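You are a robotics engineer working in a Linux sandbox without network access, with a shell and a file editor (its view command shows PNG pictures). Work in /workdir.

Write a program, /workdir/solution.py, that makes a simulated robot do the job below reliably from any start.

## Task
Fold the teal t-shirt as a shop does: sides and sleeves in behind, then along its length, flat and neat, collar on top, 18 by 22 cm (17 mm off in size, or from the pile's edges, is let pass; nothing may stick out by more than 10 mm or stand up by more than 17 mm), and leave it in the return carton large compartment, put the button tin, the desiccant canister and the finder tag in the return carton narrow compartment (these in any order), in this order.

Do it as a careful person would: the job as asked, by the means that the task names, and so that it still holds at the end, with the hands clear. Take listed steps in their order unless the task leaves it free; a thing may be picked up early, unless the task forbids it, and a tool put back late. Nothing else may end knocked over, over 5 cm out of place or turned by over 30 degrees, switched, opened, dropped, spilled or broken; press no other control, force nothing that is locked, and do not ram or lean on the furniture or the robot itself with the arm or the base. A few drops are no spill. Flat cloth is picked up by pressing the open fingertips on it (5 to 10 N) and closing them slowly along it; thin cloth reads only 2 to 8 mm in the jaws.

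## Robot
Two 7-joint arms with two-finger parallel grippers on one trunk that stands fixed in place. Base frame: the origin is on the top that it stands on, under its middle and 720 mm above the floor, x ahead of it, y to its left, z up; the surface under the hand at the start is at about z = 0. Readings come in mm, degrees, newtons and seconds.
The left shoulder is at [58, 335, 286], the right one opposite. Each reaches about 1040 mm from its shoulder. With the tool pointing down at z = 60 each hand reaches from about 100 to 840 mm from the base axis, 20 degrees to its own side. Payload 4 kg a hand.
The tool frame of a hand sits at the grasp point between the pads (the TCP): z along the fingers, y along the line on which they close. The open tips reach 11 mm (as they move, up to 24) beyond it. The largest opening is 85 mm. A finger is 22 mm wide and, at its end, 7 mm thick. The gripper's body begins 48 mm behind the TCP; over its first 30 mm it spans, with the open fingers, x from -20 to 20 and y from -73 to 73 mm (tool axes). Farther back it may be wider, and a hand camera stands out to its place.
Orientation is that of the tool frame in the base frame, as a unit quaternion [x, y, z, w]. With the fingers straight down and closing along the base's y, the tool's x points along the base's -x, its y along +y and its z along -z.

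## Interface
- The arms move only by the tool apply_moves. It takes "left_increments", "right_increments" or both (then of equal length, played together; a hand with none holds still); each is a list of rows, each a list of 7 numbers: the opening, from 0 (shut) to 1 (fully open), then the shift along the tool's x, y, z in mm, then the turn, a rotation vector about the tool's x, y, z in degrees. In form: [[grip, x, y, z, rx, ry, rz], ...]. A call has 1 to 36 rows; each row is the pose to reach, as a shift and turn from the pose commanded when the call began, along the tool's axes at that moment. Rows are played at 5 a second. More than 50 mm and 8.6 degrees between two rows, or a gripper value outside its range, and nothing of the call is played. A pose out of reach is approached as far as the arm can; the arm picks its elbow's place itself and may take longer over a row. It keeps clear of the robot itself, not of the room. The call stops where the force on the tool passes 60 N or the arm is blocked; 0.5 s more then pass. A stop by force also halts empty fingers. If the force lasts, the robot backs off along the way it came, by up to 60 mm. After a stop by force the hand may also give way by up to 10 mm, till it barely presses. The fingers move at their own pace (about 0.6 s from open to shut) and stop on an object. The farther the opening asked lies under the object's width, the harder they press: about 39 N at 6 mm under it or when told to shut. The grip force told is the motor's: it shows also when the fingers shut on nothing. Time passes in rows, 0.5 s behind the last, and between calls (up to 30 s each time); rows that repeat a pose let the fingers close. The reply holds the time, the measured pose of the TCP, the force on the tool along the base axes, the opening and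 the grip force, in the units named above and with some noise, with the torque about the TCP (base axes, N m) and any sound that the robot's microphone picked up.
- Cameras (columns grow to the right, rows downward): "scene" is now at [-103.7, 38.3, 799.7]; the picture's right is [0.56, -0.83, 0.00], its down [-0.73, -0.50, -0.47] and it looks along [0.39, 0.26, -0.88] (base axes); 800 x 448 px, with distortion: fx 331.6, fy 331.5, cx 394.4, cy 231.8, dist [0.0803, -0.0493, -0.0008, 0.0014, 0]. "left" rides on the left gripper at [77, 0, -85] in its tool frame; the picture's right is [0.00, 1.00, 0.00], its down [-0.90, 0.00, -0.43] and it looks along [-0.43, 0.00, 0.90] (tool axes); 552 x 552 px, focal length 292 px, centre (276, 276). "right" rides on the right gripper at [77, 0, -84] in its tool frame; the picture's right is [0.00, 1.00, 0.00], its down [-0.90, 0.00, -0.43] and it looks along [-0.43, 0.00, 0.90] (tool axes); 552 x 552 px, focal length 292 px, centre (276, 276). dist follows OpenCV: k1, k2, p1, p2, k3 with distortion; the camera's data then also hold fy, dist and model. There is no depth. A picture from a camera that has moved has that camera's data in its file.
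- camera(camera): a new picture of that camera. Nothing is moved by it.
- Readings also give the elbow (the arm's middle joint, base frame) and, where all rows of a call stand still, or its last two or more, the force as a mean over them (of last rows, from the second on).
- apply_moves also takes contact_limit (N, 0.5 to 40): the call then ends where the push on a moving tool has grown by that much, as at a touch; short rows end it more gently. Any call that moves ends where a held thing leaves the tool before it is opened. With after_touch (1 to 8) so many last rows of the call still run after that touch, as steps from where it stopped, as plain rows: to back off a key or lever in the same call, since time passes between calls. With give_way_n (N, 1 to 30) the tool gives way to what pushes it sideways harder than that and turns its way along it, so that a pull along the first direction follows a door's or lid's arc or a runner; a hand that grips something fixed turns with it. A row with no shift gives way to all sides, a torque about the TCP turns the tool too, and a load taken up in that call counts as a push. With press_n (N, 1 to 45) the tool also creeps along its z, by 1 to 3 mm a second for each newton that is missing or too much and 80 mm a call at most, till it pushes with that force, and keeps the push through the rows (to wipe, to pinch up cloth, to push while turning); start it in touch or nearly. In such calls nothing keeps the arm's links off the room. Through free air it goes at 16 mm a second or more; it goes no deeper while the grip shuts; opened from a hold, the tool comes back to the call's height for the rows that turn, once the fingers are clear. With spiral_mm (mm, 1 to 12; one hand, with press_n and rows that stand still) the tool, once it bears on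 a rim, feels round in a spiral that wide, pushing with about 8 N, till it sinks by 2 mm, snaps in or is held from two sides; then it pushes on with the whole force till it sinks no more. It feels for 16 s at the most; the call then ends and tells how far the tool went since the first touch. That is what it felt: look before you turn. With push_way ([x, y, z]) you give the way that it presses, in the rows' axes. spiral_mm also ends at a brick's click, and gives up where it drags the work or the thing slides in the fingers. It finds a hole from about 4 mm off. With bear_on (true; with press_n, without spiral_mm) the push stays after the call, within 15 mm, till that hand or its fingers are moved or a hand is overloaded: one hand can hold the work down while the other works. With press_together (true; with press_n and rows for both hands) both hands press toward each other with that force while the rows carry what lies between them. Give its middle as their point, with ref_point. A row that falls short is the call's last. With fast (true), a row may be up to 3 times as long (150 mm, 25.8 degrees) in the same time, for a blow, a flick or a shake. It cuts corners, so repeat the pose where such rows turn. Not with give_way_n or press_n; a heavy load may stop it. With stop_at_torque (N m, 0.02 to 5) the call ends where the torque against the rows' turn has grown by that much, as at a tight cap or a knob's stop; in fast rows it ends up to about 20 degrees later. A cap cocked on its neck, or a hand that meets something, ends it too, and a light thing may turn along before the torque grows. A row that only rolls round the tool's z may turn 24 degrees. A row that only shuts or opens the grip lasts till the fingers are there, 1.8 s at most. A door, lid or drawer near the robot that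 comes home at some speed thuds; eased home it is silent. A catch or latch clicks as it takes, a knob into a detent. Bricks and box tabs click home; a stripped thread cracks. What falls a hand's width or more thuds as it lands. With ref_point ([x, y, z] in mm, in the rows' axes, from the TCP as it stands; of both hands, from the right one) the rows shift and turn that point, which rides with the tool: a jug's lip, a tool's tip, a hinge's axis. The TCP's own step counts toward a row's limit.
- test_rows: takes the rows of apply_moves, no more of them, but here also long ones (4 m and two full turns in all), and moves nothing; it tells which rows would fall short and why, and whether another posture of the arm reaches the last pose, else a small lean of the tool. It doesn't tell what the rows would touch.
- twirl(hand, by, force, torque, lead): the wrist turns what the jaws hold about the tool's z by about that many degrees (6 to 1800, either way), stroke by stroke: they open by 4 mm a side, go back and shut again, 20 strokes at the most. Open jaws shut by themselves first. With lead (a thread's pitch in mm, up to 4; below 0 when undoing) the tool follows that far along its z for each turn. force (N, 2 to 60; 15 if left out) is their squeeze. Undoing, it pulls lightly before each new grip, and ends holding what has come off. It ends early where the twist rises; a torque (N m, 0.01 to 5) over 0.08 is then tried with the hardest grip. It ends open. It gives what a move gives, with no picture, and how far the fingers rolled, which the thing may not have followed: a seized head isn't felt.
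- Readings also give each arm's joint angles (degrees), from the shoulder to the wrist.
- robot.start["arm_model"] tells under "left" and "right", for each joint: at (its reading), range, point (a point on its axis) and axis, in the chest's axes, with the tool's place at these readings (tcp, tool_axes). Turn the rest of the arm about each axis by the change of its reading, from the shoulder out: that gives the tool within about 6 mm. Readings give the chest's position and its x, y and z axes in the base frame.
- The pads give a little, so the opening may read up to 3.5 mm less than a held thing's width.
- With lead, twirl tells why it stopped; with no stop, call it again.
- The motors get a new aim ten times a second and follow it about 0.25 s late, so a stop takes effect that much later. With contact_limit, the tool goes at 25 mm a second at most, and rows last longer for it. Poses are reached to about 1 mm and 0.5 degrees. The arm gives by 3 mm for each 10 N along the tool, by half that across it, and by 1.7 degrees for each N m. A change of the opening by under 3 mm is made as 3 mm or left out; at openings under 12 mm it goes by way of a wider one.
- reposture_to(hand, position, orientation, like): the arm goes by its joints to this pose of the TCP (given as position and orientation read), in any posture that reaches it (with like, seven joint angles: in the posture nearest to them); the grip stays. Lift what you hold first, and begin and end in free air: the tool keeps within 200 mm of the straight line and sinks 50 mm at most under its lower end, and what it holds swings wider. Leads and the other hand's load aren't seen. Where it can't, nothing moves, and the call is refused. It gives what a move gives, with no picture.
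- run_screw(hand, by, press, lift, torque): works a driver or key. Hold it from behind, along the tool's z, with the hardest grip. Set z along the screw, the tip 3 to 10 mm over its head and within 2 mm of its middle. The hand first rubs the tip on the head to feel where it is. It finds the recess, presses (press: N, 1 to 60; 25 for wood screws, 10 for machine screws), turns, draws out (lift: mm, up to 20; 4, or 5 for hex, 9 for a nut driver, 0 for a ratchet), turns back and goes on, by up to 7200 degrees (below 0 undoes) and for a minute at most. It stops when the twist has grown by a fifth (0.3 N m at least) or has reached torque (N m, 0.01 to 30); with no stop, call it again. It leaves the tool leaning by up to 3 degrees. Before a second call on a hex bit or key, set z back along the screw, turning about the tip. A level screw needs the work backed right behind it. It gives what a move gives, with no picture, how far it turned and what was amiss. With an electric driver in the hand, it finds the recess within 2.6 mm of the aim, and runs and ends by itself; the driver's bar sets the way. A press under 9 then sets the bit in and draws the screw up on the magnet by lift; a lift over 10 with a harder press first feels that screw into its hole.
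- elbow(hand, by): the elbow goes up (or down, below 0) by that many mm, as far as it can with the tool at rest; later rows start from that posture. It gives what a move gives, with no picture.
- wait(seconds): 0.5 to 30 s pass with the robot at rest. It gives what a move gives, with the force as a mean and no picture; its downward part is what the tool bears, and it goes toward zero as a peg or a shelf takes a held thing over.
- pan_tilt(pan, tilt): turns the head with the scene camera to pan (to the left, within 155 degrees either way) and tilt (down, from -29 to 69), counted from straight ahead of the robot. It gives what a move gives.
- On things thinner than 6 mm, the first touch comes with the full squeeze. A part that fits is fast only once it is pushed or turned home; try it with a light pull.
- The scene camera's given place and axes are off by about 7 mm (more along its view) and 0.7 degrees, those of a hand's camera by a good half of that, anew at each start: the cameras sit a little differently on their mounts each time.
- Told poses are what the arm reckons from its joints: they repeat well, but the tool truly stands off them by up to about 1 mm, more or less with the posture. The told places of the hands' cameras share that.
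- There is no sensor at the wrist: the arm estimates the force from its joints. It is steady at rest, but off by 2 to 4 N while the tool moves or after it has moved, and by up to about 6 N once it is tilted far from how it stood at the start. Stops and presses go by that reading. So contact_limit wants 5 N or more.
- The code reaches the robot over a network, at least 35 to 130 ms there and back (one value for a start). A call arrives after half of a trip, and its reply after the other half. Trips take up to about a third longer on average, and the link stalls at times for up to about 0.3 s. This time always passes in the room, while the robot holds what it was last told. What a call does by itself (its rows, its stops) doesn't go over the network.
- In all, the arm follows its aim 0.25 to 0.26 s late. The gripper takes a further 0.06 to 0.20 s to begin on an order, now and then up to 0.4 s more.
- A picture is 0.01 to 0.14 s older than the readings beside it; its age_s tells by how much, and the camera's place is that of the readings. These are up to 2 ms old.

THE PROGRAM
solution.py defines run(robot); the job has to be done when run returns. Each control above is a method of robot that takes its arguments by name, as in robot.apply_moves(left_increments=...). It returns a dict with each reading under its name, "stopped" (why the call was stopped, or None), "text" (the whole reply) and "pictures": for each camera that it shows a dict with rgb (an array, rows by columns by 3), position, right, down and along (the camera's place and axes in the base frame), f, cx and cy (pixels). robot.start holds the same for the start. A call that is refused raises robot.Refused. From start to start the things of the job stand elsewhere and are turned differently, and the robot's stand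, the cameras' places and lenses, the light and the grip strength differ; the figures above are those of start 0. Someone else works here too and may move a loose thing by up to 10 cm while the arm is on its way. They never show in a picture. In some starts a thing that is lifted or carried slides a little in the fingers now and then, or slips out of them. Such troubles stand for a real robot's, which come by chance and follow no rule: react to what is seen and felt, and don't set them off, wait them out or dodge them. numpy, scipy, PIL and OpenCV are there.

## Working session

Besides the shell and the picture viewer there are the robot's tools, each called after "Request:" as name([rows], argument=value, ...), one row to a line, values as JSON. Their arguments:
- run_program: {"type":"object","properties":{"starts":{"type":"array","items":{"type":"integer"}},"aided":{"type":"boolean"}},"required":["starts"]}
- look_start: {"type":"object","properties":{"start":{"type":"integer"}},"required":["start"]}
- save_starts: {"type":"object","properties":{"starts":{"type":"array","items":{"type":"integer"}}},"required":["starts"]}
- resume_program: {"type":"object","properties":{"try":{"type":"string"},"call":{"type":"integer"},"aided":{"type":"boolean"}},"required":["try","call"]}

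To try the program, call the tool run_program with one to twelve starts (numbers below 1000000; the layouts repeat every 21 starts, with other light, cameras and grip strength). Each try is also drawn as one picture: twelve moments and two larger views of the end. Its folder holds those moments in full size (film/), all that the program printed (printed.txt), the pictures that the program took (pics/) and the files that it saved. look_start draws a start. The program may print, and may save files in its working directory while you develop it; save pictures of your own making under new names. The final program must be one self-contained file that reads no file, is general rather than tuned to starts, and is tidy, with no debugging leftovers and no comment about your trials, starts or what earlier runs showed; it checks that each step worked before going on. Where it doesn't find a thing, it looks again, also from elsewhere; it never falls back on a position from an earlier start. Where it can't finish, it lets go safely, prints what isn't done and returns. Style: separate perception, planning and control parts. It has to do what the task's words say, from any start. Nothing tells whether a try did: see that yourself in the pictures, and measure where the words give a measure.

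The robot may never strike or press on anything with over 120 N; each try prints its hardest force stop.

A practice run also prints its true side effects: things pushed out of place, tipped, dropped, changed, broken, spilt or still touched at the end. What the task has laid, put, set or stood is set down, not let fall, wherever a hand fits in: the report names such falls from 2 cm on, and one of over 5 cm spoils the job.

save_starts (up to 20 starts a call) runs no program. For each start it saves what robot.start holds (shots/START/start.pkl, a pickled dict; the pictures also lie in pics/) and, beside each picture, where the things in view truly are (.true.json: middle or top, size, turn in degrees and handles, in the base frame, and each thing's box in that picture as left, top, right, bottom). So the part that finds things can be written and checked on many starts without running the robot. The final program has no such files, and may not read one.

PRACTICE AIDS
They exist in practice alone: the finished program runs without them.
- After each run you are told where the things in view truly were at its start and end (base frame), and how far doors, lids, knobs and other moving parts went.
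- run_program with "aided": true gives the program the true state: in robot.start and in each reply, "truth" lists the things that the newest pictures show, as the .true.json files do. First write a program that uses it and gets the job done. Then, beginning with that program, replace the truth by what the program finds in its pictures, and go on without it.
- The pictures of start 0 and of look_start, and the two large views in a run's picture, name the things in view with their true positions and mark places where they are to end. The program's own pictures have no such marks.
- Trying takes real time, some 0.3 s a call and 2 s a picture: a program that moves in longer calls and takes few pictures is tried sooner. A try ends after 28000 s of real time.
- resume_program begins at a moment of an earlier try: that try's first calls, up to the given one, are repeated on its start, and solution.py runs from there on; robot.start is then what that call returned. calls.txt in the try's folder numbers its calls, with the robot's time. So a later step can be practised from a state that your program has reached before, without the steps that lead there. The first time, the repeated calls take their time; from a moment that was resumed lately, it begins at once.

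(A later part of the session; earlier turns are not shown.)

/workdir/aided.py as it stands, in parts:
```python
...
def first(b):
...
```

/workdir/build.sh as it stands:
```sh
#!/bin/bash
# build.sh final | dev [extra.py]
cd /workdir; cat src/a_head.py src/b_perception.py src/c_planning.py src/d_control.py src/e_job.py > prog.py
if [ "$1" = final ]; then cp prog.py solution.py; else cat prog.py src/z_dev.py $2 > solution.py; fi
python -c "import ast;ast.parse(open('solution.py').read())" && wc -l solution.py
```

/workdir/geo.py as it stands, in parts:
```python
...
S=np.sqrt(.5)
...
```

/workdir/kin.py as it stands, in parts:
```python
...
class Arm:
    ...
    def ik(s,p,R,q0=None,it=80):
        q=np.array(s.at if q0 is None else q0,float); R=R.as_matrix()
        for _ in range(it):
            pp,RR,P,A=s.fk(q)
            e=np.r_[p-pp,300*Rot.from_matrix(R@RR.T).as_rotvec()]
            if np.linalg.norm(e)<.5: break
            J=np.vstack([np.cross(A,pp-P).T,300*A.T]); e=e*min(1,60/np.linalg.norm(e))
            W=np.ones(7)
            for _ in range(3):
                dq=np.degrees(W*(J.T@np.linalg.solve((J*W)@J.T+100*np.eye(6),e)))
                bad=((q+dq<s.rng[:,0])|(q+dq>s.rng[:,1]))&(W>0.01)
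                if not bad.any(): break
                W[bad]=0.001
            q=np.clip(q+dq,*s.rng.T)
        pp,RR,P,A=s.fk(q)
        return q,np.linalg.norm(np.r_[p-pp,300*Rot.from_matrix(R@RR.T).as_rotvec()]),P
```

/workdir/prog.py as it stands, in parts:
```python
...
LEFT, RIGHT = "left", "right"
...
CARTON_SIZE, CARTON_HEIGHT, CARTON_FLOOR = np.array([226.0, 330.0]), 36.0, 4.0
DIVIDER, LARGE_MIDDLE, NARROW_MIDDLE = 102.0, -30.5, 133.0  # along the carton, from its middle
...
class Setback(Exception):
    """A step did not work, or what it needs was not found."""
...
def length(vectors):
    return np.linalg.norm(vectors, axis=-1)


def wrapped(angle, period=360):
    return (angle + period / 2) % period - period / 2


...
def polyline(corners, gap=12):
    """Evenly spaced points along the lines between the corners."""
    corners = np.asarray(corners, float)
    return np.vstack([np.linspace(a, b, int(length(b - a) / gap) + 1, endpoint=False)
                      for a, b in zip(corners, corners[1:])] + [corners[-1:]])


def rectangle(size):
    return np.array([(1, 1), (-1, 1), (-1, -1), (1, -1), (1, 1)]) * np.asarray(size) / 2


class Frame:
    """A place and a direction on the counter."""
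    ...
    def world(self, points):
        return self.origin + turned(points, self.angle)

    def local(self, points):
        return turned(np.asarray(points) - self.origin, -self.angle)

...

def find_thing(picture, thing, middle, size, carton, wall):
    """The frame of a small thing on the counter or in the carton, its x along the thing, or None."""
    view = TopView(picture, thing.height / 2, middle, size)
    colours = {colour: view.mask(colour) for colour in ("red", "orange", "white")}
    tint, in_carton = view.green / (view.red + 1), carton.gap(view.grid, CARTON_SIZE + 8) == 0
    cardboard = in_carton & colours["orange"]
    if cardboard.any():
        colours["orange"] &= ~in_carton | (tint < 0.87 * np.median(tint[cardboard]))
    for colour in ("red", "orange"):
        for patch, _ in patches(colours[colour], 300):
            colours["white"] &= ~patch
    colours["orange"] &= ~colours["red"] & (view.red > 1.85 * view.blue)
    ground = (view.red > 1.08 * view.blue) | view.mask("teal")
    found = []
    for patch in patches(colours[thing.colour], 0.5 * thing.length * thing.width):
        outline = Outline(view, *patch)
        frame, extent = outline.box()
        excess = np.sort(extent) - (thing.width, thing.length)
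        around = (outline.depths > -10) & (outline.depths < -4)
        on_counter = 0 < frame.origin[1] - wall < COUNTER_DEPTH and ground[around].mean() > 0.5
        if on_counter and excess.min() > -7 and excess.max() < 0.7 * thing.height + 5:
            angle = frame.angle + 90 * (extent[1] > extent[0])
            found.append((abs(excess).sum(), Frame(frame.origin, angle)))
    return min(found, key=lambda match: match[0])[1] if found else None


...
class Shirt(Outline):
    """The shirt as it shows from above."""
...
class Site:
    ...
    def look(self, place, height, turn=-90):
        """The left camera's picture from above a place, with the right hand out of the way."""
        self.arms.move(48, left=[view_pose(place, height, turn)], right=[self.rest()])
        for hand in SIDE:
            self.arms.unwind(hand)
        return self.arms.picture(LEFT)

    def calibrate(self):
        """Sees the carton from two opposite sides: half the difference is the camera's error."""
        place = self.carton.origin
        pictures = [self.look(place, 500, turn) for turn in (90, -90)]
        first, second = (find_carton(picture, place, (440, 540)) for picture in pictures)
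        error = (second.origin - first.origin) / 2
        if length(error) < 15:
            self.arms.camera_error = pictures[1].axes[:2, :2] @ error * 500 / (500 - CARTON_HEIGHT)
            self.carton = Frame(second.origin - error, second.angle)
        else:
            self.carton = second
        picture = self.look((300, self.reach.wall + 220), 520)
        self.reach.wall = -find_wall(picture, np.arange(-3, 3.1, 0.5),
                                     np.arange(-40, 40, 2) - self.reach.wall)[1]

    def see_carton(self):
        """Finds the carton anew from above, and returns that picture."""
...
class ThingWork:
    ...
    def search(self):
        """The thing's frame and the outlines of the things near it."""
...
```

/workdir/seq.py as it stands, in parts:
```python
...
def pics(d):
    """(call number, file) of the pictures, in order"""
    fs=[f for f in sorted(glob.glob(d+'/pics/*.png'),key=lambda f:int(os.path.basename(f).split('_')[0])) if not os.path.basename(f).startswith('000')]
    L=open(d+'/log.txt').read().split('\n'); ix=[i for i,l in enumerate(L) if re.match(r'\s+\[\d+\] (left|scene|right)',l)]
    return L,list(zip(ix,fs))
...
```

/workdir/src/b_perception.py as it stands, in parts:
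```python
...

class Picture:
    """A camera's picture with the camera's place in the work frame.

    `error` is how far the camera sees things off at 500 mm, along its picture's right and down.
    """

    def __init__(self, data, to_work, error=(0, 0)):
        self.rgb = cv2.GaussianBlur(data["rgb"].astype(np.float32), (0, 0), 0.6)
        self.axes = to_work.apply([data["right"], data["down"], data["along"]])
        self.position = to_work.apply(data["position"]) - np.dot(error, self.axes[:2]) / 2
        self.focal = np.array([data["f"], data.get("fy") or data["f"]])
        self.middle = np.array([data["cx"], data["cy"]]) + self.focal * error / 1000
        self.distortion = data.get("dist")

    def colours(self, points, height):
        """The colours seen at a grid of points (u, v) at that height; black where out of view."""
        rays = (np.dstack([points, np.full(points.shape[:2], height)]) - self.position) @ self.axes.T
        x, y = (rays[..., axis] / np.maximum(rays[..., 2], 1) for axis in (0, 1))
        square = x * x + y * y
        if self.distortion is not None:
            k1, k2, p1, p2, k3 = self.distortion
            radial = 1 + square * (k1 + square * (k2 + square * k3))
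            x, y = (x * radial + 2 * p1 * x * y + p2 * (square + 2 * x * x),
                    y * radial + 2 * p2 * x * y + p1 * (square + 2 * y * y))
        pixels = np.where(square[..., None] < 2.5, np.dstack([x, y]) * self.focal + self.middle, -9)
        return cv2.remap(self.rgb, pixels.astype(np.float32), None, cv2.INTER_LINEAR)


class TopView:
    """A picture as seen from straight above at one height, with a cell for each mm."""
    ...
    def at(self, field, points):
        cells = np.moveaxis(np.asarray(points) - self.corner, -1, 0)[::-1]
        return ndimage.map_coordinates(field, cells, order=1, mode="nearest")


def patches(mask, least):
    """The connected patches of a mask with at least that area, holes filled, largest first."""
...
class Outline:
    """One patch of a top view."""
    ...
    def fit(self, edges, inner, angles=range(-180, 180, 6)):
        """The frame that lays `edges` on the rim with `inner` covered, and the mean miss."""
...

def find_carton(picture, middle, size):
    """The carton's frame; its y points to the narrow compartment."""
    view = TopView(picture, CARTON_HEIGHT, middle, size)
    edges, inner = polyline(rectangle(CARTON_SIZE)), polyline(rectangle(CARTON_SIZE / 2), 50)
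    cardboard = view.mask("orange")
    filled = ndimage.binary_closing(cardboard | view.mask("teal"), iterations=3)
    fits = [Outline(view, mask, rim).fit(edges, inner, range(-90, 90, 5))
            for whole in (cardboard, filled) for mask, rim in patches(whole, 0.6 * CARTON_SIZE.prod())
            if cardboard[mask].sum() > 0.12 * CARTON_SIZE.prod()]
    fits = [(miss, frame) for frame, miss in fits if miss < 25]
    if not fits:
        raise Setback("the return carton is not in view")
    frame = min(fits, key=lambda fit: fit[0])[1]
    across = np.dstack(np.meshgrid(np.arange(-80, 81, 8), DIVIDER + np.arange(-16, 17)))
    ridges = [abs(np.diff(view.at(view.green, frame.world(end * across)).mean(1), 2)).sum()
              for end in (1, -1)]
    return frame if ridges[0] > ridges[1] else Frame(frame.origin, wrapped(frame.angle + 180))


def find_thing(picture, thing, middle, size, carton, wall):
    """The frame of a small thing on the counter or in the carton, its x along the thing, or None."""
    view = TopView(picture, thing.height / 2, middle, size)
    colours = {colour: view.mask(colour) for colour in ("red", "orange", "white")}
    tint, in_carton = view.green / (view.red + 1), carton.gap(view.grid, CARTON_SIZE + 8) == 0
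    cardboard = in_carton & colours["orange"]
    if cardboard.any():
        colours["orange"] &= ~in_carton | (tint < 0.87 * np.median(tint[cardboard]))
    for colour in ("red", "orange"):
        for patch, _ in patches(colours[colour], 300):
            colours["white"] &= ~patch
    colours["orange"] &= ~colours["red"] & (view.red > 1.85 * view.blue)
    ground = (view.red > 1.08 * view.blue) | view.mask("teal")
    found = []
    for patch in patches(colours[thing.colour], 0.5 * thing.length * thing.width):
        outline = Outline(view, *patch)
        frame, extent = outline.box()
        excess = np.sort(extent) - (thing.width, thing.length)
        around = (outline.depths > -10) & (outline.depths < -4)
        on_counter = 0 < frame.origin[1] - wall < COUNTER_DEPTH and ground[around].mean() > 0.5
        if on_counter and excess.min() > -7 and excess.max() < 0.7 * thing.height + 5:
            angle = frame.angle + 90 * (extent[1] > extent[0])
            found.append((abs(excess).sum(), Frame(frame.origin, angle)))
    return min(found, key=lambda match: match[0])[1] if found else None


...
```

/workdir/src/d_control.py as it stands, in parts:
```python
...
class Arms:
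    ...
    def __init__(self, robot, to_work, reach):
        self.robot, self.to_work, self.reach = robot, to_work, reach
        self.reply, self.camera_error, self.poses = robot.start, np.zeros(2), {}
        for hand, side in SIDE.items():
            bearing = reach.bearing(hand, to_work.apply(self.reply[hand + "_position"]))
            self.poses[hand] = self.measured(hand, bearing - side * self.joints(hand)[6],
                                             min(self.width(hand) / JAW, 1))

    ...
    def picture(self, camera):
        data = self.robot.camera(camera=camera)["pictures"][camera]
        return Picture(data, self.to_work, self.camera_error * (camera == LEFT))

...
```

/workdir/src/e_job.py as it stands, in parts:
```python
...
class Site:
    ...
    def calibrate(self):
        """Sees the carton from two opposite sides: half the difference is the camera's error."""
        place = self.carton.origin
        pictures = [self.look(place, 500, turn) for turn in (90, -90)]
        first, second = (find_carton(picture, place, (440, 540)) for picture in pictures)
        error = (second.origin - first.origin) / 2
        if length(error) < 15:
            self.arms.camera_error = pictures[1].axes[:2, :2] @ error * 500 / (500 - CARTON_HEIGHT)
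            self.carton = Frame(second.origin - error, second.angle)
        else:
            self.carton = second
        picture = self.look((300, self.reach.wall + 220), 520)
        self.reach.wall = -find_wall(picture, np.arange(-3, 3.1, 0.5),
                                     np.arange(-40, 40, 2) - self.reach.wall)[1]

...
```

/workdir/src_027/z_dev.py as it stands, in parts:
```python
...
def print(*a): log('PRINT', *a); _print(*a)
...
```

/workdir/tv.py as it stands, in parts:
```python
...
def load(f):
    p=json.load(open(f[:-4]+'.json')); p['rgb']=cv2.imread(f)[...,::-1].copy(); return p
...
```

```bash
cd /workdir && cat lib.py t11.py t12.py mock.py mock2.py piles.py; ls runs | tail -30
```

```text
import re,glob,numpy as np,cv2
from prog import *
from tv import load
from seq import pics
W=Rotation.from_euler('z',-45,degrees=True)
def picture(b,s,n):
    d=f'runs/{b}_start{s}'; L,P=pics(d)
    i,f=[(i,f) for i,f in P if L[i].split()[0]==f'[{n}]'][0]
    e=re.search(r'err \[\s*(\S+)\s+(\S+?)\s*\]',' '.join(l for l in L if l.startswith('SITE')))
    e=np.array([float(e[1]),float(e[2])]) if e else np.zeros(2)
    m=re.search(r'k (\S+)',L[i]); k=np.array(eval(m[1])) if m else None
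    return Picture(load(f),W,e),k
def shirt(b,s,n,level=3):
    p,k=picture(b,s,n); return Shirt(p,level,(455,-100),(1100,760)),k
import glob,re,numpy as np,cv2,prog as S
from lib import shirt
T=[]
for s in (1,3,4,5,6,7,14,15,17,18,19,20):
    L=open(f'runs/028_start{s}/log.txt').read().split('\n'); i=[i for i,l in enumerate(L) if l.startswith('BODY') and float(re.search(r'miss (\S+)',l)[1])<9][-1]
    n=int(re.search(r'\[(\d+)\]',L[i-1])[1]); k=np.array(eval(re.search(r'k (\S+)',L[i-1])[1]))[:,:2]; neck=np.array(eval(re.search(r'neck (\S+)',L[i-1])[1]))[:2]
    sh=shirt('028',s,n)[0]; f,m,w=sh.body(); kl=f.local(k); nl=f.local(neck)
    print(s,'true len',round(kl[:2,1].mean()-nl[1]),'meas',round(sh.edge(f,1,1,0)-sh.edge(f,1,-1,0)),'depth of true pts',sh.depth(np.vstack([k,neck])).round(),'widths',[round(sh.edge(f,0,1,y)-sh.edge(f,0,-1,y)) for y in (-15,-60,-120,-180,-225)],'pts',round(sh.edge(f,1,1,54)-sh.edge(f,1,-1,54,15)),round(m,1))
    if s in (5,6,15,17):
        v=sh.view; im=np.dstack([v.blue,v.green,v.red]); im=np.clip(im*120/np.median(v.green[v.seen]),0,255).astype(np.uint8).copy()
        half=np.array([(0,0),S.HEM_CORNER,S.ARMPIT,S.CUFF_FOOT,S.CUFF,S.SHOULDER,S.COLLAR]); P=f.world(np.vstack([half,half[::-1]*(-1,1)]))-v.corner
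        cv2.polylines(im,[P.round().astype(np.int32)],True,(0,255,255),1); c=(f.world((0,-215))-v.corner).astype(int); T.append(im[c[1]-240:c[1]+240,c[0]-270:c[0]+270][::-1])
cv2.imwrite('view/a.png',np.vstack([np.hstack(T[:2]),np.hstack(T[2:])]))
import glob,re,numpy as np,cv2,prog as S,json
from lib import *
from scipy import optimize
for s,ml,tl in zip((1,3,4,5,6,7,14,15,17,18,19,20),(435,441,442,430,433,435,446,445,432,444,442,447),range(12)):
    d=f'runs/028_start{s}'; L,P=pics(d); o=[]
    ns=[int(L[i].split()[0][1:-1]) for i,f in P if 'left' in f][:2]
    for n in ns:
        p,_=picture('028',s,n); c=S.find_carton(p,(650,-20),(640,640)); v=S.TopView(p,36,c.origin,(420,480))
        m,rim=next(S.patches(v.mask('orange'),30000)); ol=S.Outline(v,m,rim); r=c.local(ol.rim)
        w=[np.median(r[(sg*r[:,ax]>hs-15)&(abs(r[:,1-ax])<ho-25),ax]) for ax,hs,ho in ((0,113,165),(1,165,113)) for sg in (1,-1)]
        o.append((round(w[0]-w[1],1),round(w[2]-w[3],1)))
    print(s,ml,round(ml/440,3),np.array(o).ravel(),(np.mean(o,0)/(226,330)).round(3),'f',p.focal[0])
import numpy as np, truthlib as T, inspect, time, os, sys
from scipy.spatial.transform import Rotation as R
from tv import load
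class Refused(Exception): pass
class Mock:
    Refused=Refused
    def __init__(s,i,pics): s.start=T.start(i); s.r=dict(s.start); s.pics=pics; s.t=0; s.w=2.0
    def apply_moves(s,contact_limit=None,**k):
        r=dict(s.r); ns={len(v) for v in k.values()}; assert len(ns)==1 and 1<=max(ns)<=36
        for key,rows in k.items():
            h=key.split('_')[0]; a=np.array(rows); prev=np.zeros(7); assert np.isfinite(a).all()
            for x in a:
                assert np.linalg.norm(x[1:4]-prev[1:4])<=50,(h,x,prev); assert np.degrees((R.from_rotvec(prev[4:],degrees=True).inv()*R.from_rotvec(x[4:],degrees=True)).magnitude())<=8.6; prev=x
            Q=R.from_quat(r[h+'_orientation']); r[h+'_position']=(np.array(r[h+'_position'])+Q.apply(a[-1,1:4])).tolist(); r[h+'_orientation']=(Q*R.from_rotvec(a[-1,4:],degrees=True)).as_quat().tolist()
            r[h+'_width']=max(a[-1,0]*85,s.w)
        s.t+=max(ns)*.2+.7; r['time']=round(s.t,1); r['stopped']=None; r['text']=''; r['truth']=[]; s.r=r; return r
    def pan_tilt(s,**k): return s.r
    def reposture_to(s,**k): return s.r
    def camera(s,camera):
        if camera=='scene': return s.start
        return {'pictures':{camera:load(s.pics.pop(0))}}
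if __name__=='__main__':
    import solution as S
    if os.path.exists('log.txt'): os.remove('log.txt')
    import glob
    from seq import pics
    def G(b,st):
        L,P=pics(f'runs/{b}_start{st}'); return {int(L[i].split()[0][1:-1]):f for i,f in P if 'left' in f}
    A,B=G('027',11),G('027',13); K=sorted(A); print(K,sorted(B))
    m=Mock(11,[A[k] for k in K if k<=27]+[A[38],A[38],A[38],A[38],A[38],B[71],B[78],B[86],B[95]]+[A[k] for k in K if k>67]+[A[K[-1]]]*30)
    orig=S.Reach.settled
    def st(self,hand,w,slack=0,level=False):
        p=orig(self,hand,w,slack,level); e=self.strain(hand,p[:3],p[3],p[None,4:6])[0]
        if e>max(slack,2): S.log('   STRAIN',hand,np.round(p),round(e))
        return p
    S.Reach.settled=st
    S.ThingWork.check_hold=lambda *a:None
    t=time.time(); S.run(m); print(time.time()-t)
import solution as S, glob, os, numpy as np, sys
from mock import Mock
if os.path.exists('log.txt'): os.remove('log.txt')
l=sorted(glob.glob('runs/030_start15/pics/*left.png'))
m=Mock(15,[x for x in l[1:5]]+[sorted(glob.glob('runs/028_start15/pics/*left.png'))[-1]]*5)
orig=S.Reach.settled
def st(self,hand,w,slack=0,level=False):
    p=orig(self,hand,w,slack,level); e=self.strain(hand,p[:3],p[3],p[None,4:6])[0]
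    if e>max(slack,2): S.log('   STRAIN',hand,np.round(p),round(e))
    return p
S.Reach.settled=st
try: S.run(m)
except Exception as e: print(repr(e))
"""piles.py batch [only=]: strip, pile on the mat, in the carton before and after patting"""
import sys,re,glob,cv2,numpy as np
from geo import *
from tv import load
from seq import pics
o=dict(a.split('=') for a in sys.argv[2:] if '=' in a); res=float(o.get('r',1.0)); R=[]
for d in sorted(glob.glob(f'runs/{sys.argv[1]}_*'),key=lambda d:int(d.split('start')[-1])):
    s=d.split('start')[-1]
    if 'only' in o and s not in o['only'].split(','): continue
    L,P=pics(d); T={}
    c=re.search(r'carton \[\s*(\S+)\s+(\S+?)\s*\]',' '.join(l for l in L if l.startswith('SITE'))); cu=float(c[1]) if c else 684
    mu=min(305,cu-113-203)
    for i,f in P:
        pv=' '.join(l for l in L[max(i-14,0):i] if l.startswith('[')); nx=' '.join(L[i+1:i+6]); last=pv[pv.rfind('look<'):][:60]
        if 'survey' in last and 'fold_length' in nx: key,uv,z=0,(mu,-270),10
        elif 'survey' in last and 'fold_length' in pv: key,uv,z=1,(mu,-280),15
        elif 'flatten' in last or 'inspect' in last: key,uv,z=(2 if 'carry' in pv else 3),(cu,-50),22
        else: continue
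        ur,vr=(uv[0]-130,uv[0]+130),(uv[1]-150,uv[1]+150)
        im=topview(load(f),ur,vr,res,z,grid=False)[...,::-1].astype(float); im=np.clip(im*135/np.median(im[...,1][im[...,1]>0]),0,255).astype(np.uint8).copy()
        m=re.search(r'k (\S+)',L[i])
        if m:
            for j,k in enumerate(eval(m.group(1))): cv2.circle(im,(int((k[0]-ur[0])/res),int((vr[1]-k[1])/res)),3,(0,0,255) if j<2 else (255,255,255),1)
        cv2.putText(im,f"{s}:{L[i].split()[0]} "+(re.search(r'top \S+',L[i])[0] if m else ''),(3,14),0,.5,(0,255,255)); T[key]=im
    if T: z=0*list(T.values())[0]; R.append(np.hstack([T.get(k,z) for k in eval(o.get('c','range(4)'))]))
k=int(o.get('k',2))
while len(R)%k: R.append(0*R[0])
cv2.imwrite('view/a.png',np.vstack([np.hstack(R[i:i+k]) for i in range(0,len(R),k)]))
027_start0
027_start10
027_start11
027_start12
027_start13
027_start16
027_start2
027_start5
027_start6
027_start7
027_start8
027_start9
028_start1
028_start14
028_start15
028_start17
028_start18
028_start19
028_start20
028_start3
028_start4
028_start5
028_start6
028_start7
029_start15
030_start15
031_start15
032_start15
033_start15
034_start15
```

```bash
cd /workdir && ./build.sh final && python t12.py && python t11.py
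```

```text
1195 solution.py
1 435 0.989 [223.6 328.2 223.1 325. ] [0.988 0.99 ] f 292.3
3 441 1.002 [225.6 328.9 225.7 326.7] [0.998 0.993] f 292.3
4 442 1.005 [225.1 332.2 224.1 330.1] [0.994 1.003] f 292.3
5 430 0.977 [216.5 320.  216.3 321. ] [0.958 0.971] f 292.3
6 433 0.984 [217.7 322.9 219.  322.3] [0.966 0.978] f 292.3
7 435 0.989 [224.9 329.1 225.3 327.1] [0.996 0.994] f 292.3
14 446 1.014 [229.  336.1 229.8 335. ] [1.015 1.017] f 292.3
15 445 1.011 [228.3 336.3 228.1 333.1] [1.01  1.014] f 292.3
17 432 0.982 [220.  323.  219.9 322. ] [0.973 0.977] f 292.3
18 444 1.009 [231.1 335.9 230.8 336.3] [1.022 1.018] f 292.3
19 442 1.005 [228.9 334.1 228.9 332.9] [1.013 1.011] f 292.3
20 447 1.016 [229.5 335.1 230.  334. ] [1.017 1.014] f 292.3
1 true len 413 meas 417 depth of true pts [ 3. 14. -3. -1. -4.] widths [317, 317, 319, 320, 325] pts 435 5.1
3 true len 419 meas 423 depth of true pts [ 5.  1. -2.  3. -3.] widths [310, 313, 316, 320, 323] pts 441 3.6
4 true len 421 meas 429 depth of true pts [ 4.  1. -2.  8.  1.] widths [317, 318, 320, 322, 323] pts 442 2.8
5 true len 424 meas 417 depth of true pts [-5. -2. -5. -6. -6.] widths [307, 310, 315, 320, 320] pts 430 7.0
6 true len 418 meas 418 depth of true pts [ 1.  1. -2. -4. -3.] widths [307, 309, 313, 314, 317] pts 433 6.7
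7 true len 421 meas 419 depth of true pts [-2.  4. -2.  4. -2.] widths [302, 313, 318, 320, 323] pts 435 5.2
14 true len 399 meas 426 depth of true pts [ 8.  7.  1. 11.  1.] widths [309, 314, 318, 323, 328] pts 446 3.7
15 true len 422 meas 430 depth of true pts [4. 1. 4. 4. 3.] widths [313, 317, 323, 326, 326] pts 445 2.5
17 true len 423 meas 417 depth of true pts [ -5. -11.  -3.   3.  -1.] widths [305, 310, 315, 318, 321] pts 432 6.4
18 true len 420 meas 430 depth of true pts [1. 3. 6. 6. 2.] widths [315, 321, 323, 325, 326] pts 444 2.0
19 true len 425 meas 428 depth of true pts [ 1.  1. -1.  5. -1.] widths [315, 318, 321, 323, 326] pts 442 2.4
20 true len 422 meas 431 depth of true pts [ 6.  9.  4.  2. -2.] widths [318, 319, 323, 324, 323] pts 447 2.3
```

```bash
cd /workdir && cp -r src src_034 && python - <<'E'
import re
p='src/b_perception.py'; s=open(p).read()
s=s.replace('''    """A camera's picture with the camera's place in the work frame.

    `error` is how far the camera sees things off at 500 mm, along its picture's right and down.
    """

    def __init__(self, data, to_work, error=(0, 0)):
        self.rgb = cv2.GaussianBlur(data["rgb"].astype(np.float32), (0, 0), 0.6)
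        self.axes = to_work.apply([data["right"], data["down"], data["along"]])
        self.position = to_work.apply(data["position"]) - np.dot(error, self.axes[:2]) / 2
        self.focal = np.array([data["f"], data.get("fy") or data["f"]])
        self.middle = np.array([data["cx"], data["cy"]]) + self.focal * error / 1000
''','''    """A camera's picture with the camera's place in the work frame."""

    def __init__(self, data, to_work, error=NO_ERROR):
        self.rgb = cv2.GaussianBlur(data["rgb"].astype(np.float32), (0, 0), 0.6)
        self.axes = to_work.apply([data["right"], data["down"], data["along"]])
        self.position = to_work.apply(data["position"]) - np.dot(error.shift, self.axes[:2]) / 2
        self.focal = error.scale * np.array([data["f"], data.get("fy") or data["f"]])
        self.middle = np.array([data["cx"], data["cy"]]) + self.focal * error.shift / 1000
''')
s=s.replace('''class Picture:
''','''# How far a camera sees things off at 500 mm, along its right and down, and how much enlarged.
CameraError = namedtuple("CameraError", "shift scale")
NO_ERROR = CameraError(np.zeros(2), 1.0)


class Picture:
''',1)
a=s.index('def find_carton'); b=s.index('def find_thing')
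s=s[:a]+'''class Carton(Frame):
    """The carton's frame, its y to the narrow compartment; `scale` is how much enlarged it shows."""

    def __init__(self, picture, middle, size):
        view = TopView(picture, CARTON_HEIGHT, middle, size)
        edges, inner = polyline(rectangle(CARTON_SIZE)), polyline(rectangle(CARTON_SIZE / 2), 50)
        cardboard, area = view.mask("orange"), CARTON_SIZE.prod()
        filled = ndimage.binary_closing(cardboard | view.mask("teal"), iterations=3)
        outlines = [Outline(view, mask, rim) for whole in (cardboard, filled)
                    for mask, rim in patches(whole, 0.6 * area) if cardboard[mask].sum() > 0.12 * area]
        fits = [(*outline.fit(edges, inner, range(-90, 90, 5)), outline) for outline in outlines]
        frame, miss, outline = min(fits, key=lambda fit: fit[1], default=(None, np.inf, None))
        if miss > 25:
            raise Setback("the return carton is not in view")
        across = np.dstack(np.meshgrid(np.arange(-80, 81, 8), DIVIDER + np.arange(-16, 17)))
        ridges = [abs(np.diff(view.at(view.green, frame.world(end * across)).mean(1), 2)).sum()
                  for end in (1, -1)]
        super().__init__(frame.origin, wrapped(frame.angle + 180 * (ridges[1] > ridges[0])))
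        self.scale = np.median(((2 * abs(self.local(outline.rim)) + 1) / CARTON_SIZE).max(1))


'''+s[b:]
open(p,'w').write(s)
p='src/d_control.py'; s=open(p).read()
s=s.replace("robot.start, np.zeros(2), {}","robot.start, NO_ERROR, {}")
s=s.replace("self.camera_error * (camera == LEFT))","self.camera_error if camera == LEFT else NO_ERROR)")
open(p,'w').write(s)
p='src/e_job.py'; s=open(p).read()
s=s.replace("find_carton(","Carton(")
s=s.replace('''        """Sees the carton from two opposite sides: half the difference is the camera's error."""''','''        """Finds the left camera's error from two opposite views of the carton, then the wall."""''')
s=s.replace('''        error = (second.origin - first.origin) / 2
        if length(error) < 15:
            self.arms.camera_error = pictures[1].axes[:2, :2] @ error * 500 / (500 - CARTON_HEIGHT)
            self.carton = Frame(second.origin - error, second.angle)
        else:
            self.carton = second
''','''        error, scale = (second.origin - first.origin) / 2, (first.scale + second.scale) / 2
        self.carton = second
        if length(error) < 18 and abs(scale - 1) < 0.07:
            shift = pictures[1].axes[:2, :2] @ error * 500 / (500 - CARTON_HEIGHT)
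            self.arms.camera_error = CameraError(shift, scale)
            self.carton = Frame(second.origin - error, second.angle)
''')
open(p,'w').write(s)
E
./build.sh final
cat > t14.py <<'E'
import glob,re,numpy as np,cv2,prog as S,json,pickle
from lib import W
from tv import load
from seq import pics
out={}
for b,ss in (('028',(1,3,4,5,6,7,14,15,17,18,19,20)),('027',(0,2,8,9,10,11,12,13,16))):
  for s in ss:
    d=f'runs/{b}_start{s}'; L,P=pics(d)
    fs=[f for i,f in P if 'left' in f and L[i].startswith(' ') or 'left' in f][:2]
    ps=[S.Picture(load(f),W) for f in fs]
    c=[S.Carton(p,(650,-20),(640,640)) for p in ps]
    err=(c[1].origin-c[0].origin)/2; sc=(c[0].scale+c[1].scale)/2
    E=S.CameraError(ps[1].axes[:2,:2]@err*500/464,sc); out[b,s]=tuple(E)
    c2=[S.Carton(S.Picture(load(f),W,E),(650,-20),(640,640)) for f in fs]
    print(b,s,err.round(1),round(c[0].scale,3),round(c[1].scale,3),'after',(c2[1].origin-c2[0].origin).round(1),round(c2[0].scale,3),round(c2[1].scale,3))
pickle.dump(out,open('errs.pkl','wb'))
E
python t14.py
```

```text
1199 solution.py
028 1 [-0.1 -2.6] 0.998 0.992 after [ 0.1 -1.3] 1.0 0.994
028 3 [-3.4 -0.6] 1.002 0.999 after [0.2 0.9] 1.001 1.0
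028 4 [ 0.6 -4.9] 1.0 0.998 after [ 0.1 -0.5] 1.005 1.002
028 5 [0.9 3.1] 0.975 0.974 after [ 0.1 -4.3] 0.998 0.995
028 6 [ 2.1 -5.5] 0.976 0.976 after [ 0.1 -6.2] 1.001 0.999
028 7 [-3.2  5. ] 1.002 1.0 after [0.2 0.5] 1.0 0.995
028 14 [ 1.3 -1.1] 1.018 1.017 after [-0.   3.8] 1.004 1.001
028 15 [-3.3 -3.9] 1.013 1.009 after [-0.2  2.3] 1.005 1.002
028 17 [0.9 3.6] 0.982 0.984 after [ 0.3 -3.4] 0.994 0.993
028 18 [ 3.2 -3. ] 1.023 1.02 after [-0.1  4.3] 1.005 1.004
028 19 [ 0.5 -1.7] 1.015 1.012 after [0. 3.] 1.005 1.001
028 20 [-1.   0.2] 1.019 1.014 after [0.5 3.1] 1.006 1.001
027 0 [ 3.7 -4.2] 1.01 1.011 after [-0.4  1.6] 1.005 1.004
027 2 [ 1.  -3.6] 1.013 1.007 after [0.1 1.8] 1.008 1.002
027 8 [-2.  -3.5] 1.016 1.016 after [0.2 3.1] 1.006 1.003
027 9 [-4.7  4.8] 1.006 1.001 after [0.2 1.4] 0.998 0.995
027 10 [ 3.8 -3.8] 1.0 1.0 after [-0.2 -0.8] 1.002 1.002
027 11 [-0.5 -0.9] 1.018 1.015 after [-0.1  3.5] 1.003 1.001
027 12 [ 2.9 -0.3] 1.007 1.006 after [-0.3  1.5] 1.001 1.0
027 13 [ 2.8 -3.4] 1.007 1.011 after [0.2 1.4] 1.001 1.007
027 16 [-1.5 -0.4] 0.996 0.998 after [ 0.  -0.3] 0.999 1.0
```

```bash
cd /workdir && python - <<'E'
p='src/b_perception.py'; s=open(p).read()
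s=s.replace('''    def __init__(self, data, to_work, error=NO_ERROR):
        self.rgb = cv2.GaussianBlur(data["rgb"].astype(np.float32), (0, 0), 0.6)
''','''    def __init__(self, data, to_work, error=NO_ERROR):
        self.data = data
        self.rgb = cv2.GaussianBlur(data["rgb"].astype(np.float32), (0, 0), 0.6)
''')
s=s.replace('''def find_thing(''','''def find_camera_error(pictures, to_work, place):
    """The error that lets two opposite views agree on the carton's place, and show its true size."""
    error = NO_ERROR
    for _ in range(3):
        views = [Picture(picture.data, to_work, error) for picture in pictures]
        first, second = (Carton(view, place, (440, 540)) for view in views)
        error = CameraError(error.shift + views[1].axes[:2, :2] @ (second.origin - first.origin) / 2,
                            error.scale * (first.scale + second.scale) / 2)
    return error


def find_thing(''',1)
open(p,'w').write(s)
p='src/e_job.py'; s=open(p).read()
a=s.index('        place = self.carton.origin\n        pictures = [self.look(place, 500, turn)'); b=s.index('        picture = self.look((300, self.reach.wall + 220), 520)')
s=s[:a]+'''        for _ in range(3):
            pictures = [self.look(self.carton.origin, 500, turn) for turn in (90, -90)]
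            error = find_camera_error(pictures, self.arms.to_work, self.carton.origin)
            self.carton = Carton(pictures[1], self.carton.origin, (440, 540))
            if length(error.shift) < 16 and abs(error.scale - 1) < 0.07:
                self.arms.camera_error = error
                break
        self.see_carton()
'''+s[b:]
open(p,'w').write(s)
E
./build.sh final
cat > t14.py <<'E'
import glob,re,numpy as np,cv2,prog as S,json,pickle
from lib import W
from tv import load
from seq import pics
out={}
for b,ss in (('028',(1,3,4,5,6,7,14,15,17,18,19,20)),('027',(0,2,8,9,10,11,12,13,16))):
  for s in ss:
    d=f'runs/{b}_start{s}'; L,P=pics(d)
    fs=[f for i,f in P if 'left' in f][:2]
    ps=[S.Picture(load(f),W) for f in fs]
    E=S.find_camera_error(ps,W,S.Carton(ps[0],(650,-20),(640,640)).origin); out[b,s]=tuple(E)
    c2=[S.Carton(S.Picture(load(f),W,E),(650,-20),(640,640)) for f in fs]
    print(b,s,E.shift.round(1),round(E.scale,3),'after',(c2[1].origin-c2[0].origin).round(1),round(c2[0].scale,3),round(c2[1].scale,3),c2[1].origin.round(1))
pickle.dump(out,open('errs.pkl','wb'))
E
python t14.py
cat > lib.py <<'E'
import re,glob,numpy as np,cv2,pickle,os
from prog import *
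from tv import load
from seq import pics
W=Rotation.from_euler('z',-45,degrees=True)
ERRS=pickle.load(open('errs.pkl','rb'))
def picture(b,s,n):
    d=f'runs/{b}_start{s}'; L,P=pics(d)
    i,f=[(i,f) for i,f in P if L[i].split()[0]==f'[{n}]'][0]
    site=' '.join(l for l in L if l.startswith('SITE'))
    e=re.search(r'err \[\s*(\S+)\s+(\S+?)\s*\] scale (\S+)',site)
    E=CameraError(np.array([float(e[1]),float(e[2])]),float(e[3])) if e else CameraError(*ERRS.get((b,s)) or ERRS.get(('028',s)))
    m=re.search(r'k (\S+)',L[i]); k=np.array(eval(m[1])) if m else None
    return Picture(load(f),W,E if 'left' in f else NO_ERROR),k
def shirt(b,s,n,level=3):
    p,k=picture(b,s,n); return Shirt(p,level,(455,-100),(1100,760)),k
E
python t11.py
```

```text
1210 solution.py
028 1 [ 0.  -3.7] 0.993 after [ 0.  -0.4] 1.0 0.999 [682.5 -18.1]
028 3 [ 3.6 -0. ] 1.001 after [ 0.  -0.7] 1.0 0.998 [682.5 -17.5]
028 4 [-0.8 -4.8] 1.003 after [-0.4 -0.1] 1.0 0.999 [681.7 -17.7]
028 5 [-0.9  0.3] 0.972 after [0.  0.3] 1.001 1.0 [684.4 -18.6]
028 6 [-2.5 -8.9] 0.977 after [-0.   0.3] 1.001 1.001 [684.3 -18.6]
028 7 [3.5 5.8] 1.003 after [0.7 0.8] 0.998 1.0 [584.1 -17.4]
028 14 [-1.2  1.1] 1.02 after [-0.2 -0. ] 1.0 0.998 [682.8 -16.7]
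028 15 [ 3.6 -2.3] 1.016 after [0.  0.4] 1.002 0.997 [684.7 -18.3]
028 17 [-1.   1.5] 0.976 after [-0.1 -0.7] 1.002 1.0 [683.6 -19.5]
028 18 [-3.5 -0.4] 1.025 after [-0.3  0.2] 1.0 0.999 [684.9 -16.6]
028 19 [-0.6  0.2] 1.016 after [0.  0.1] 1.001 1.0 [684.5 -17.6]
028 20 [1.  2.2] 1.019 after [-0.  -0.5] 1.0 0.997 [684.6 -19. ]
027 0 [-3.8 -3.1] 1.015 after [-0.1  0.3] 1.0 0.999 [684.9 -18.3]
027 2 [-1.1 -2.2] 1.014 after [-0.1  0.1] 1.001 0.997 [683.4 -17.3]
027 8 [ 2.  -1.4] 1.021 after [0.  0.5] 1.001 0.999 [683.  -15.7]
027 9 [4.9 5.4] 0.999 after [ 0.  -0.3] 1.001 0.999 [684.3 -20.5]
027 10 [-3.8 -4.4] 1.002 after [-0.   0.3] 1.0 1.0 [682.7 -17.5]
027 11 [0.5 1.2] 1.017 after [ 0.1 -0.2] 1.001 0.999 [684.4 -18.8]
027 12 [-3.   0.4] 1.007 after [0.1 0. ] 1.0 0.999 [683.4 -18.1]
027 13 [-3.  -2.6] 1.013 after [-0.3  0.2] 0.998 1.003 [684.1 -17.6]
027 16 [ 1.6 -0.6] 0.997 after [0. 0.] 0.999 1.001 [685.5 -17.7]
1 true len 413 meas 420 depth of true pts [ 5. 16. -1.  1. -3.] widths [319, 319, 322, 322, 327] pts 438 3.9
3 true len 419 meas 422 depth of true pts [ 4. -1. -2.  3. -3.] widths [310, 313, 316, 319, 323] pts 442 3.8
4 true len 421 meas 428 depth of true pts [ 4. -1. -3.  8. -1.] widths [315, 317, 318, 320, 323] pts 441 3.4
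5 true len 424 meas 428 depth of true pts [2. 4. 3. 2. 1.] widths [316, 320, 324, 328, 328] pts 442 2.5
6 true len 418 meas 428 depth of true pts [6. 7. 4. 3. 2.] widths [316, 316, 321, 321, 324] pts 443 3.1
7 true len 421 meas 417 depth of true pts [-3.  3. -3.  3. -3.] widths [302, 311, 316, 320, 323] pts 433 5.7
14 true len 399 meas 418 depth of true pts [ 5.  4. -5.  6. -4.] widths [301, 308, 310, 317, 322] pts 437 5.6
15 true len 422 meas 423 depth of true pts [ 2. -3. -1.  1. -1.] widths [308, 312, 319, 321, 322] pts 438 3.6
17 true len 423 meas 427 depth of true pts [ 1. -5.  4.  9.  5.] widths [313, 317, 323, 326, 328] pts 442 2.7
18 true len 420 meas 420 depth of true pts [-3. -4. -1. -1. -4.] widths [307, 312, 315, 317, 318] pts 434 5.3
19 true len 425 meas 422 depth of true pts [-3. -3. -5.  1. -4.] widths [309, 313, 316, 319, 322] pts 436 4.8
20 true len 422 meas 424 depth of true pts [ 3.  5. -2. -3. -6.] widths [312, 313, 317, 318, 318] pts 438 4.3
```

```bash
cd /workdir && python - <<'E'
import json,glob,numpy as np
from lib import W
for s in (1,5,6,14,17,18,20):
    f=sorted(glob.glob(f'shots/{s}/**/*scene*.true.json',recursive=True))[0]
    t=json.load(open(f)); t=t if isinstance(t,list) else t.get('things',t)
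    for x in t:
        if 'carton' in x['name']: print(s,{k:(v if k not in('centre','top') else np.round(W.apply(v),1).tolist()) for k,v in x.items() if k not in ('box',)})
E
```

```text
1 {'name': 'return carton large compartment', 'top': [685.2, -47.4, 4.0], 'size': [220.0, 263.0], 'yaw': -135.0}
1 {'name': 'return carton narrow compartment', 'top': [684.5, 116.0, 4.0], 'size': [220.0, 58.0], 'yaw': -135.0}
5 {'name': 'return carton large compartment', 'top': [685.2, -47.4, 4.0], 'size': [220.0, 263.0], 'yaw': -135.0}
5 {'name': 'return carton narrow compartment', 'top': [685.2, 116.7, 4.0], 'size': [220.0, 58.0], 'yaw': -135.0}
6 {'name': 'return carton large compartment', 'top': [685.2, -47.4, 4.0], 'size': [220.0, 263.0], 'yaw': -135.0}
6 {'name': 'return carton narrow compartment', 'top': [685.2, 116.7, 4.0], 'size': [220.0, 58.0], 'yaw': -135.0}
14 {'name': 'return carton large compartment', 'top': [685.2, -47.4, 4.0], 'size': [220.0, 263.0], 'yaw': -135.0}
14 {'name': 'return carton narrow compartment', 'top': [685.2, 116.7, 4.0], 'size': [220.0, 58.0], 'yaw': -135.0}
17 {'name': 'return carton large compartment', 'top': [685.2, -47.4, 4.0], 'size': [220.0, 263.0], 'yaw': -135.0}
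17 {'name': 'return carton narrow compartment', 'top': [685.2, 116.7, 4.0], 'size': [220.0, 58.0], 'yaw': -135.0}
17 {'name': 'return carton', 'centre': [685.2, -16.3, 18.0], 'size': [226.0, 330.0, 36.0], 'yaw': -135.0, 'tilt': 0, 'foot_top_z': [0.0, 36.0]}
18 {'name': 'return carton large compartment', 'top': [685.2, -47.4, 4.0], 'size': [220.0, 263.0], 'yaw': -135.0}
18 {'name': 'return carton narrow compartment', 'top': [685.2, 116.7, 4.0], 'size': [220.0, 58.0], 'yaw': -135.0}
20 {'name': 'return carton large compartment', 'top': [685.2, -47.4, 4.0], 'size': [220.0, 263.0], 'yaw': -135.0}
20 {'name': 'return carton narrow compartment', 'top': [685.2, 116.7, 4.0], 'size': [220.0, 58.0], 'yaw': -135.0}
```

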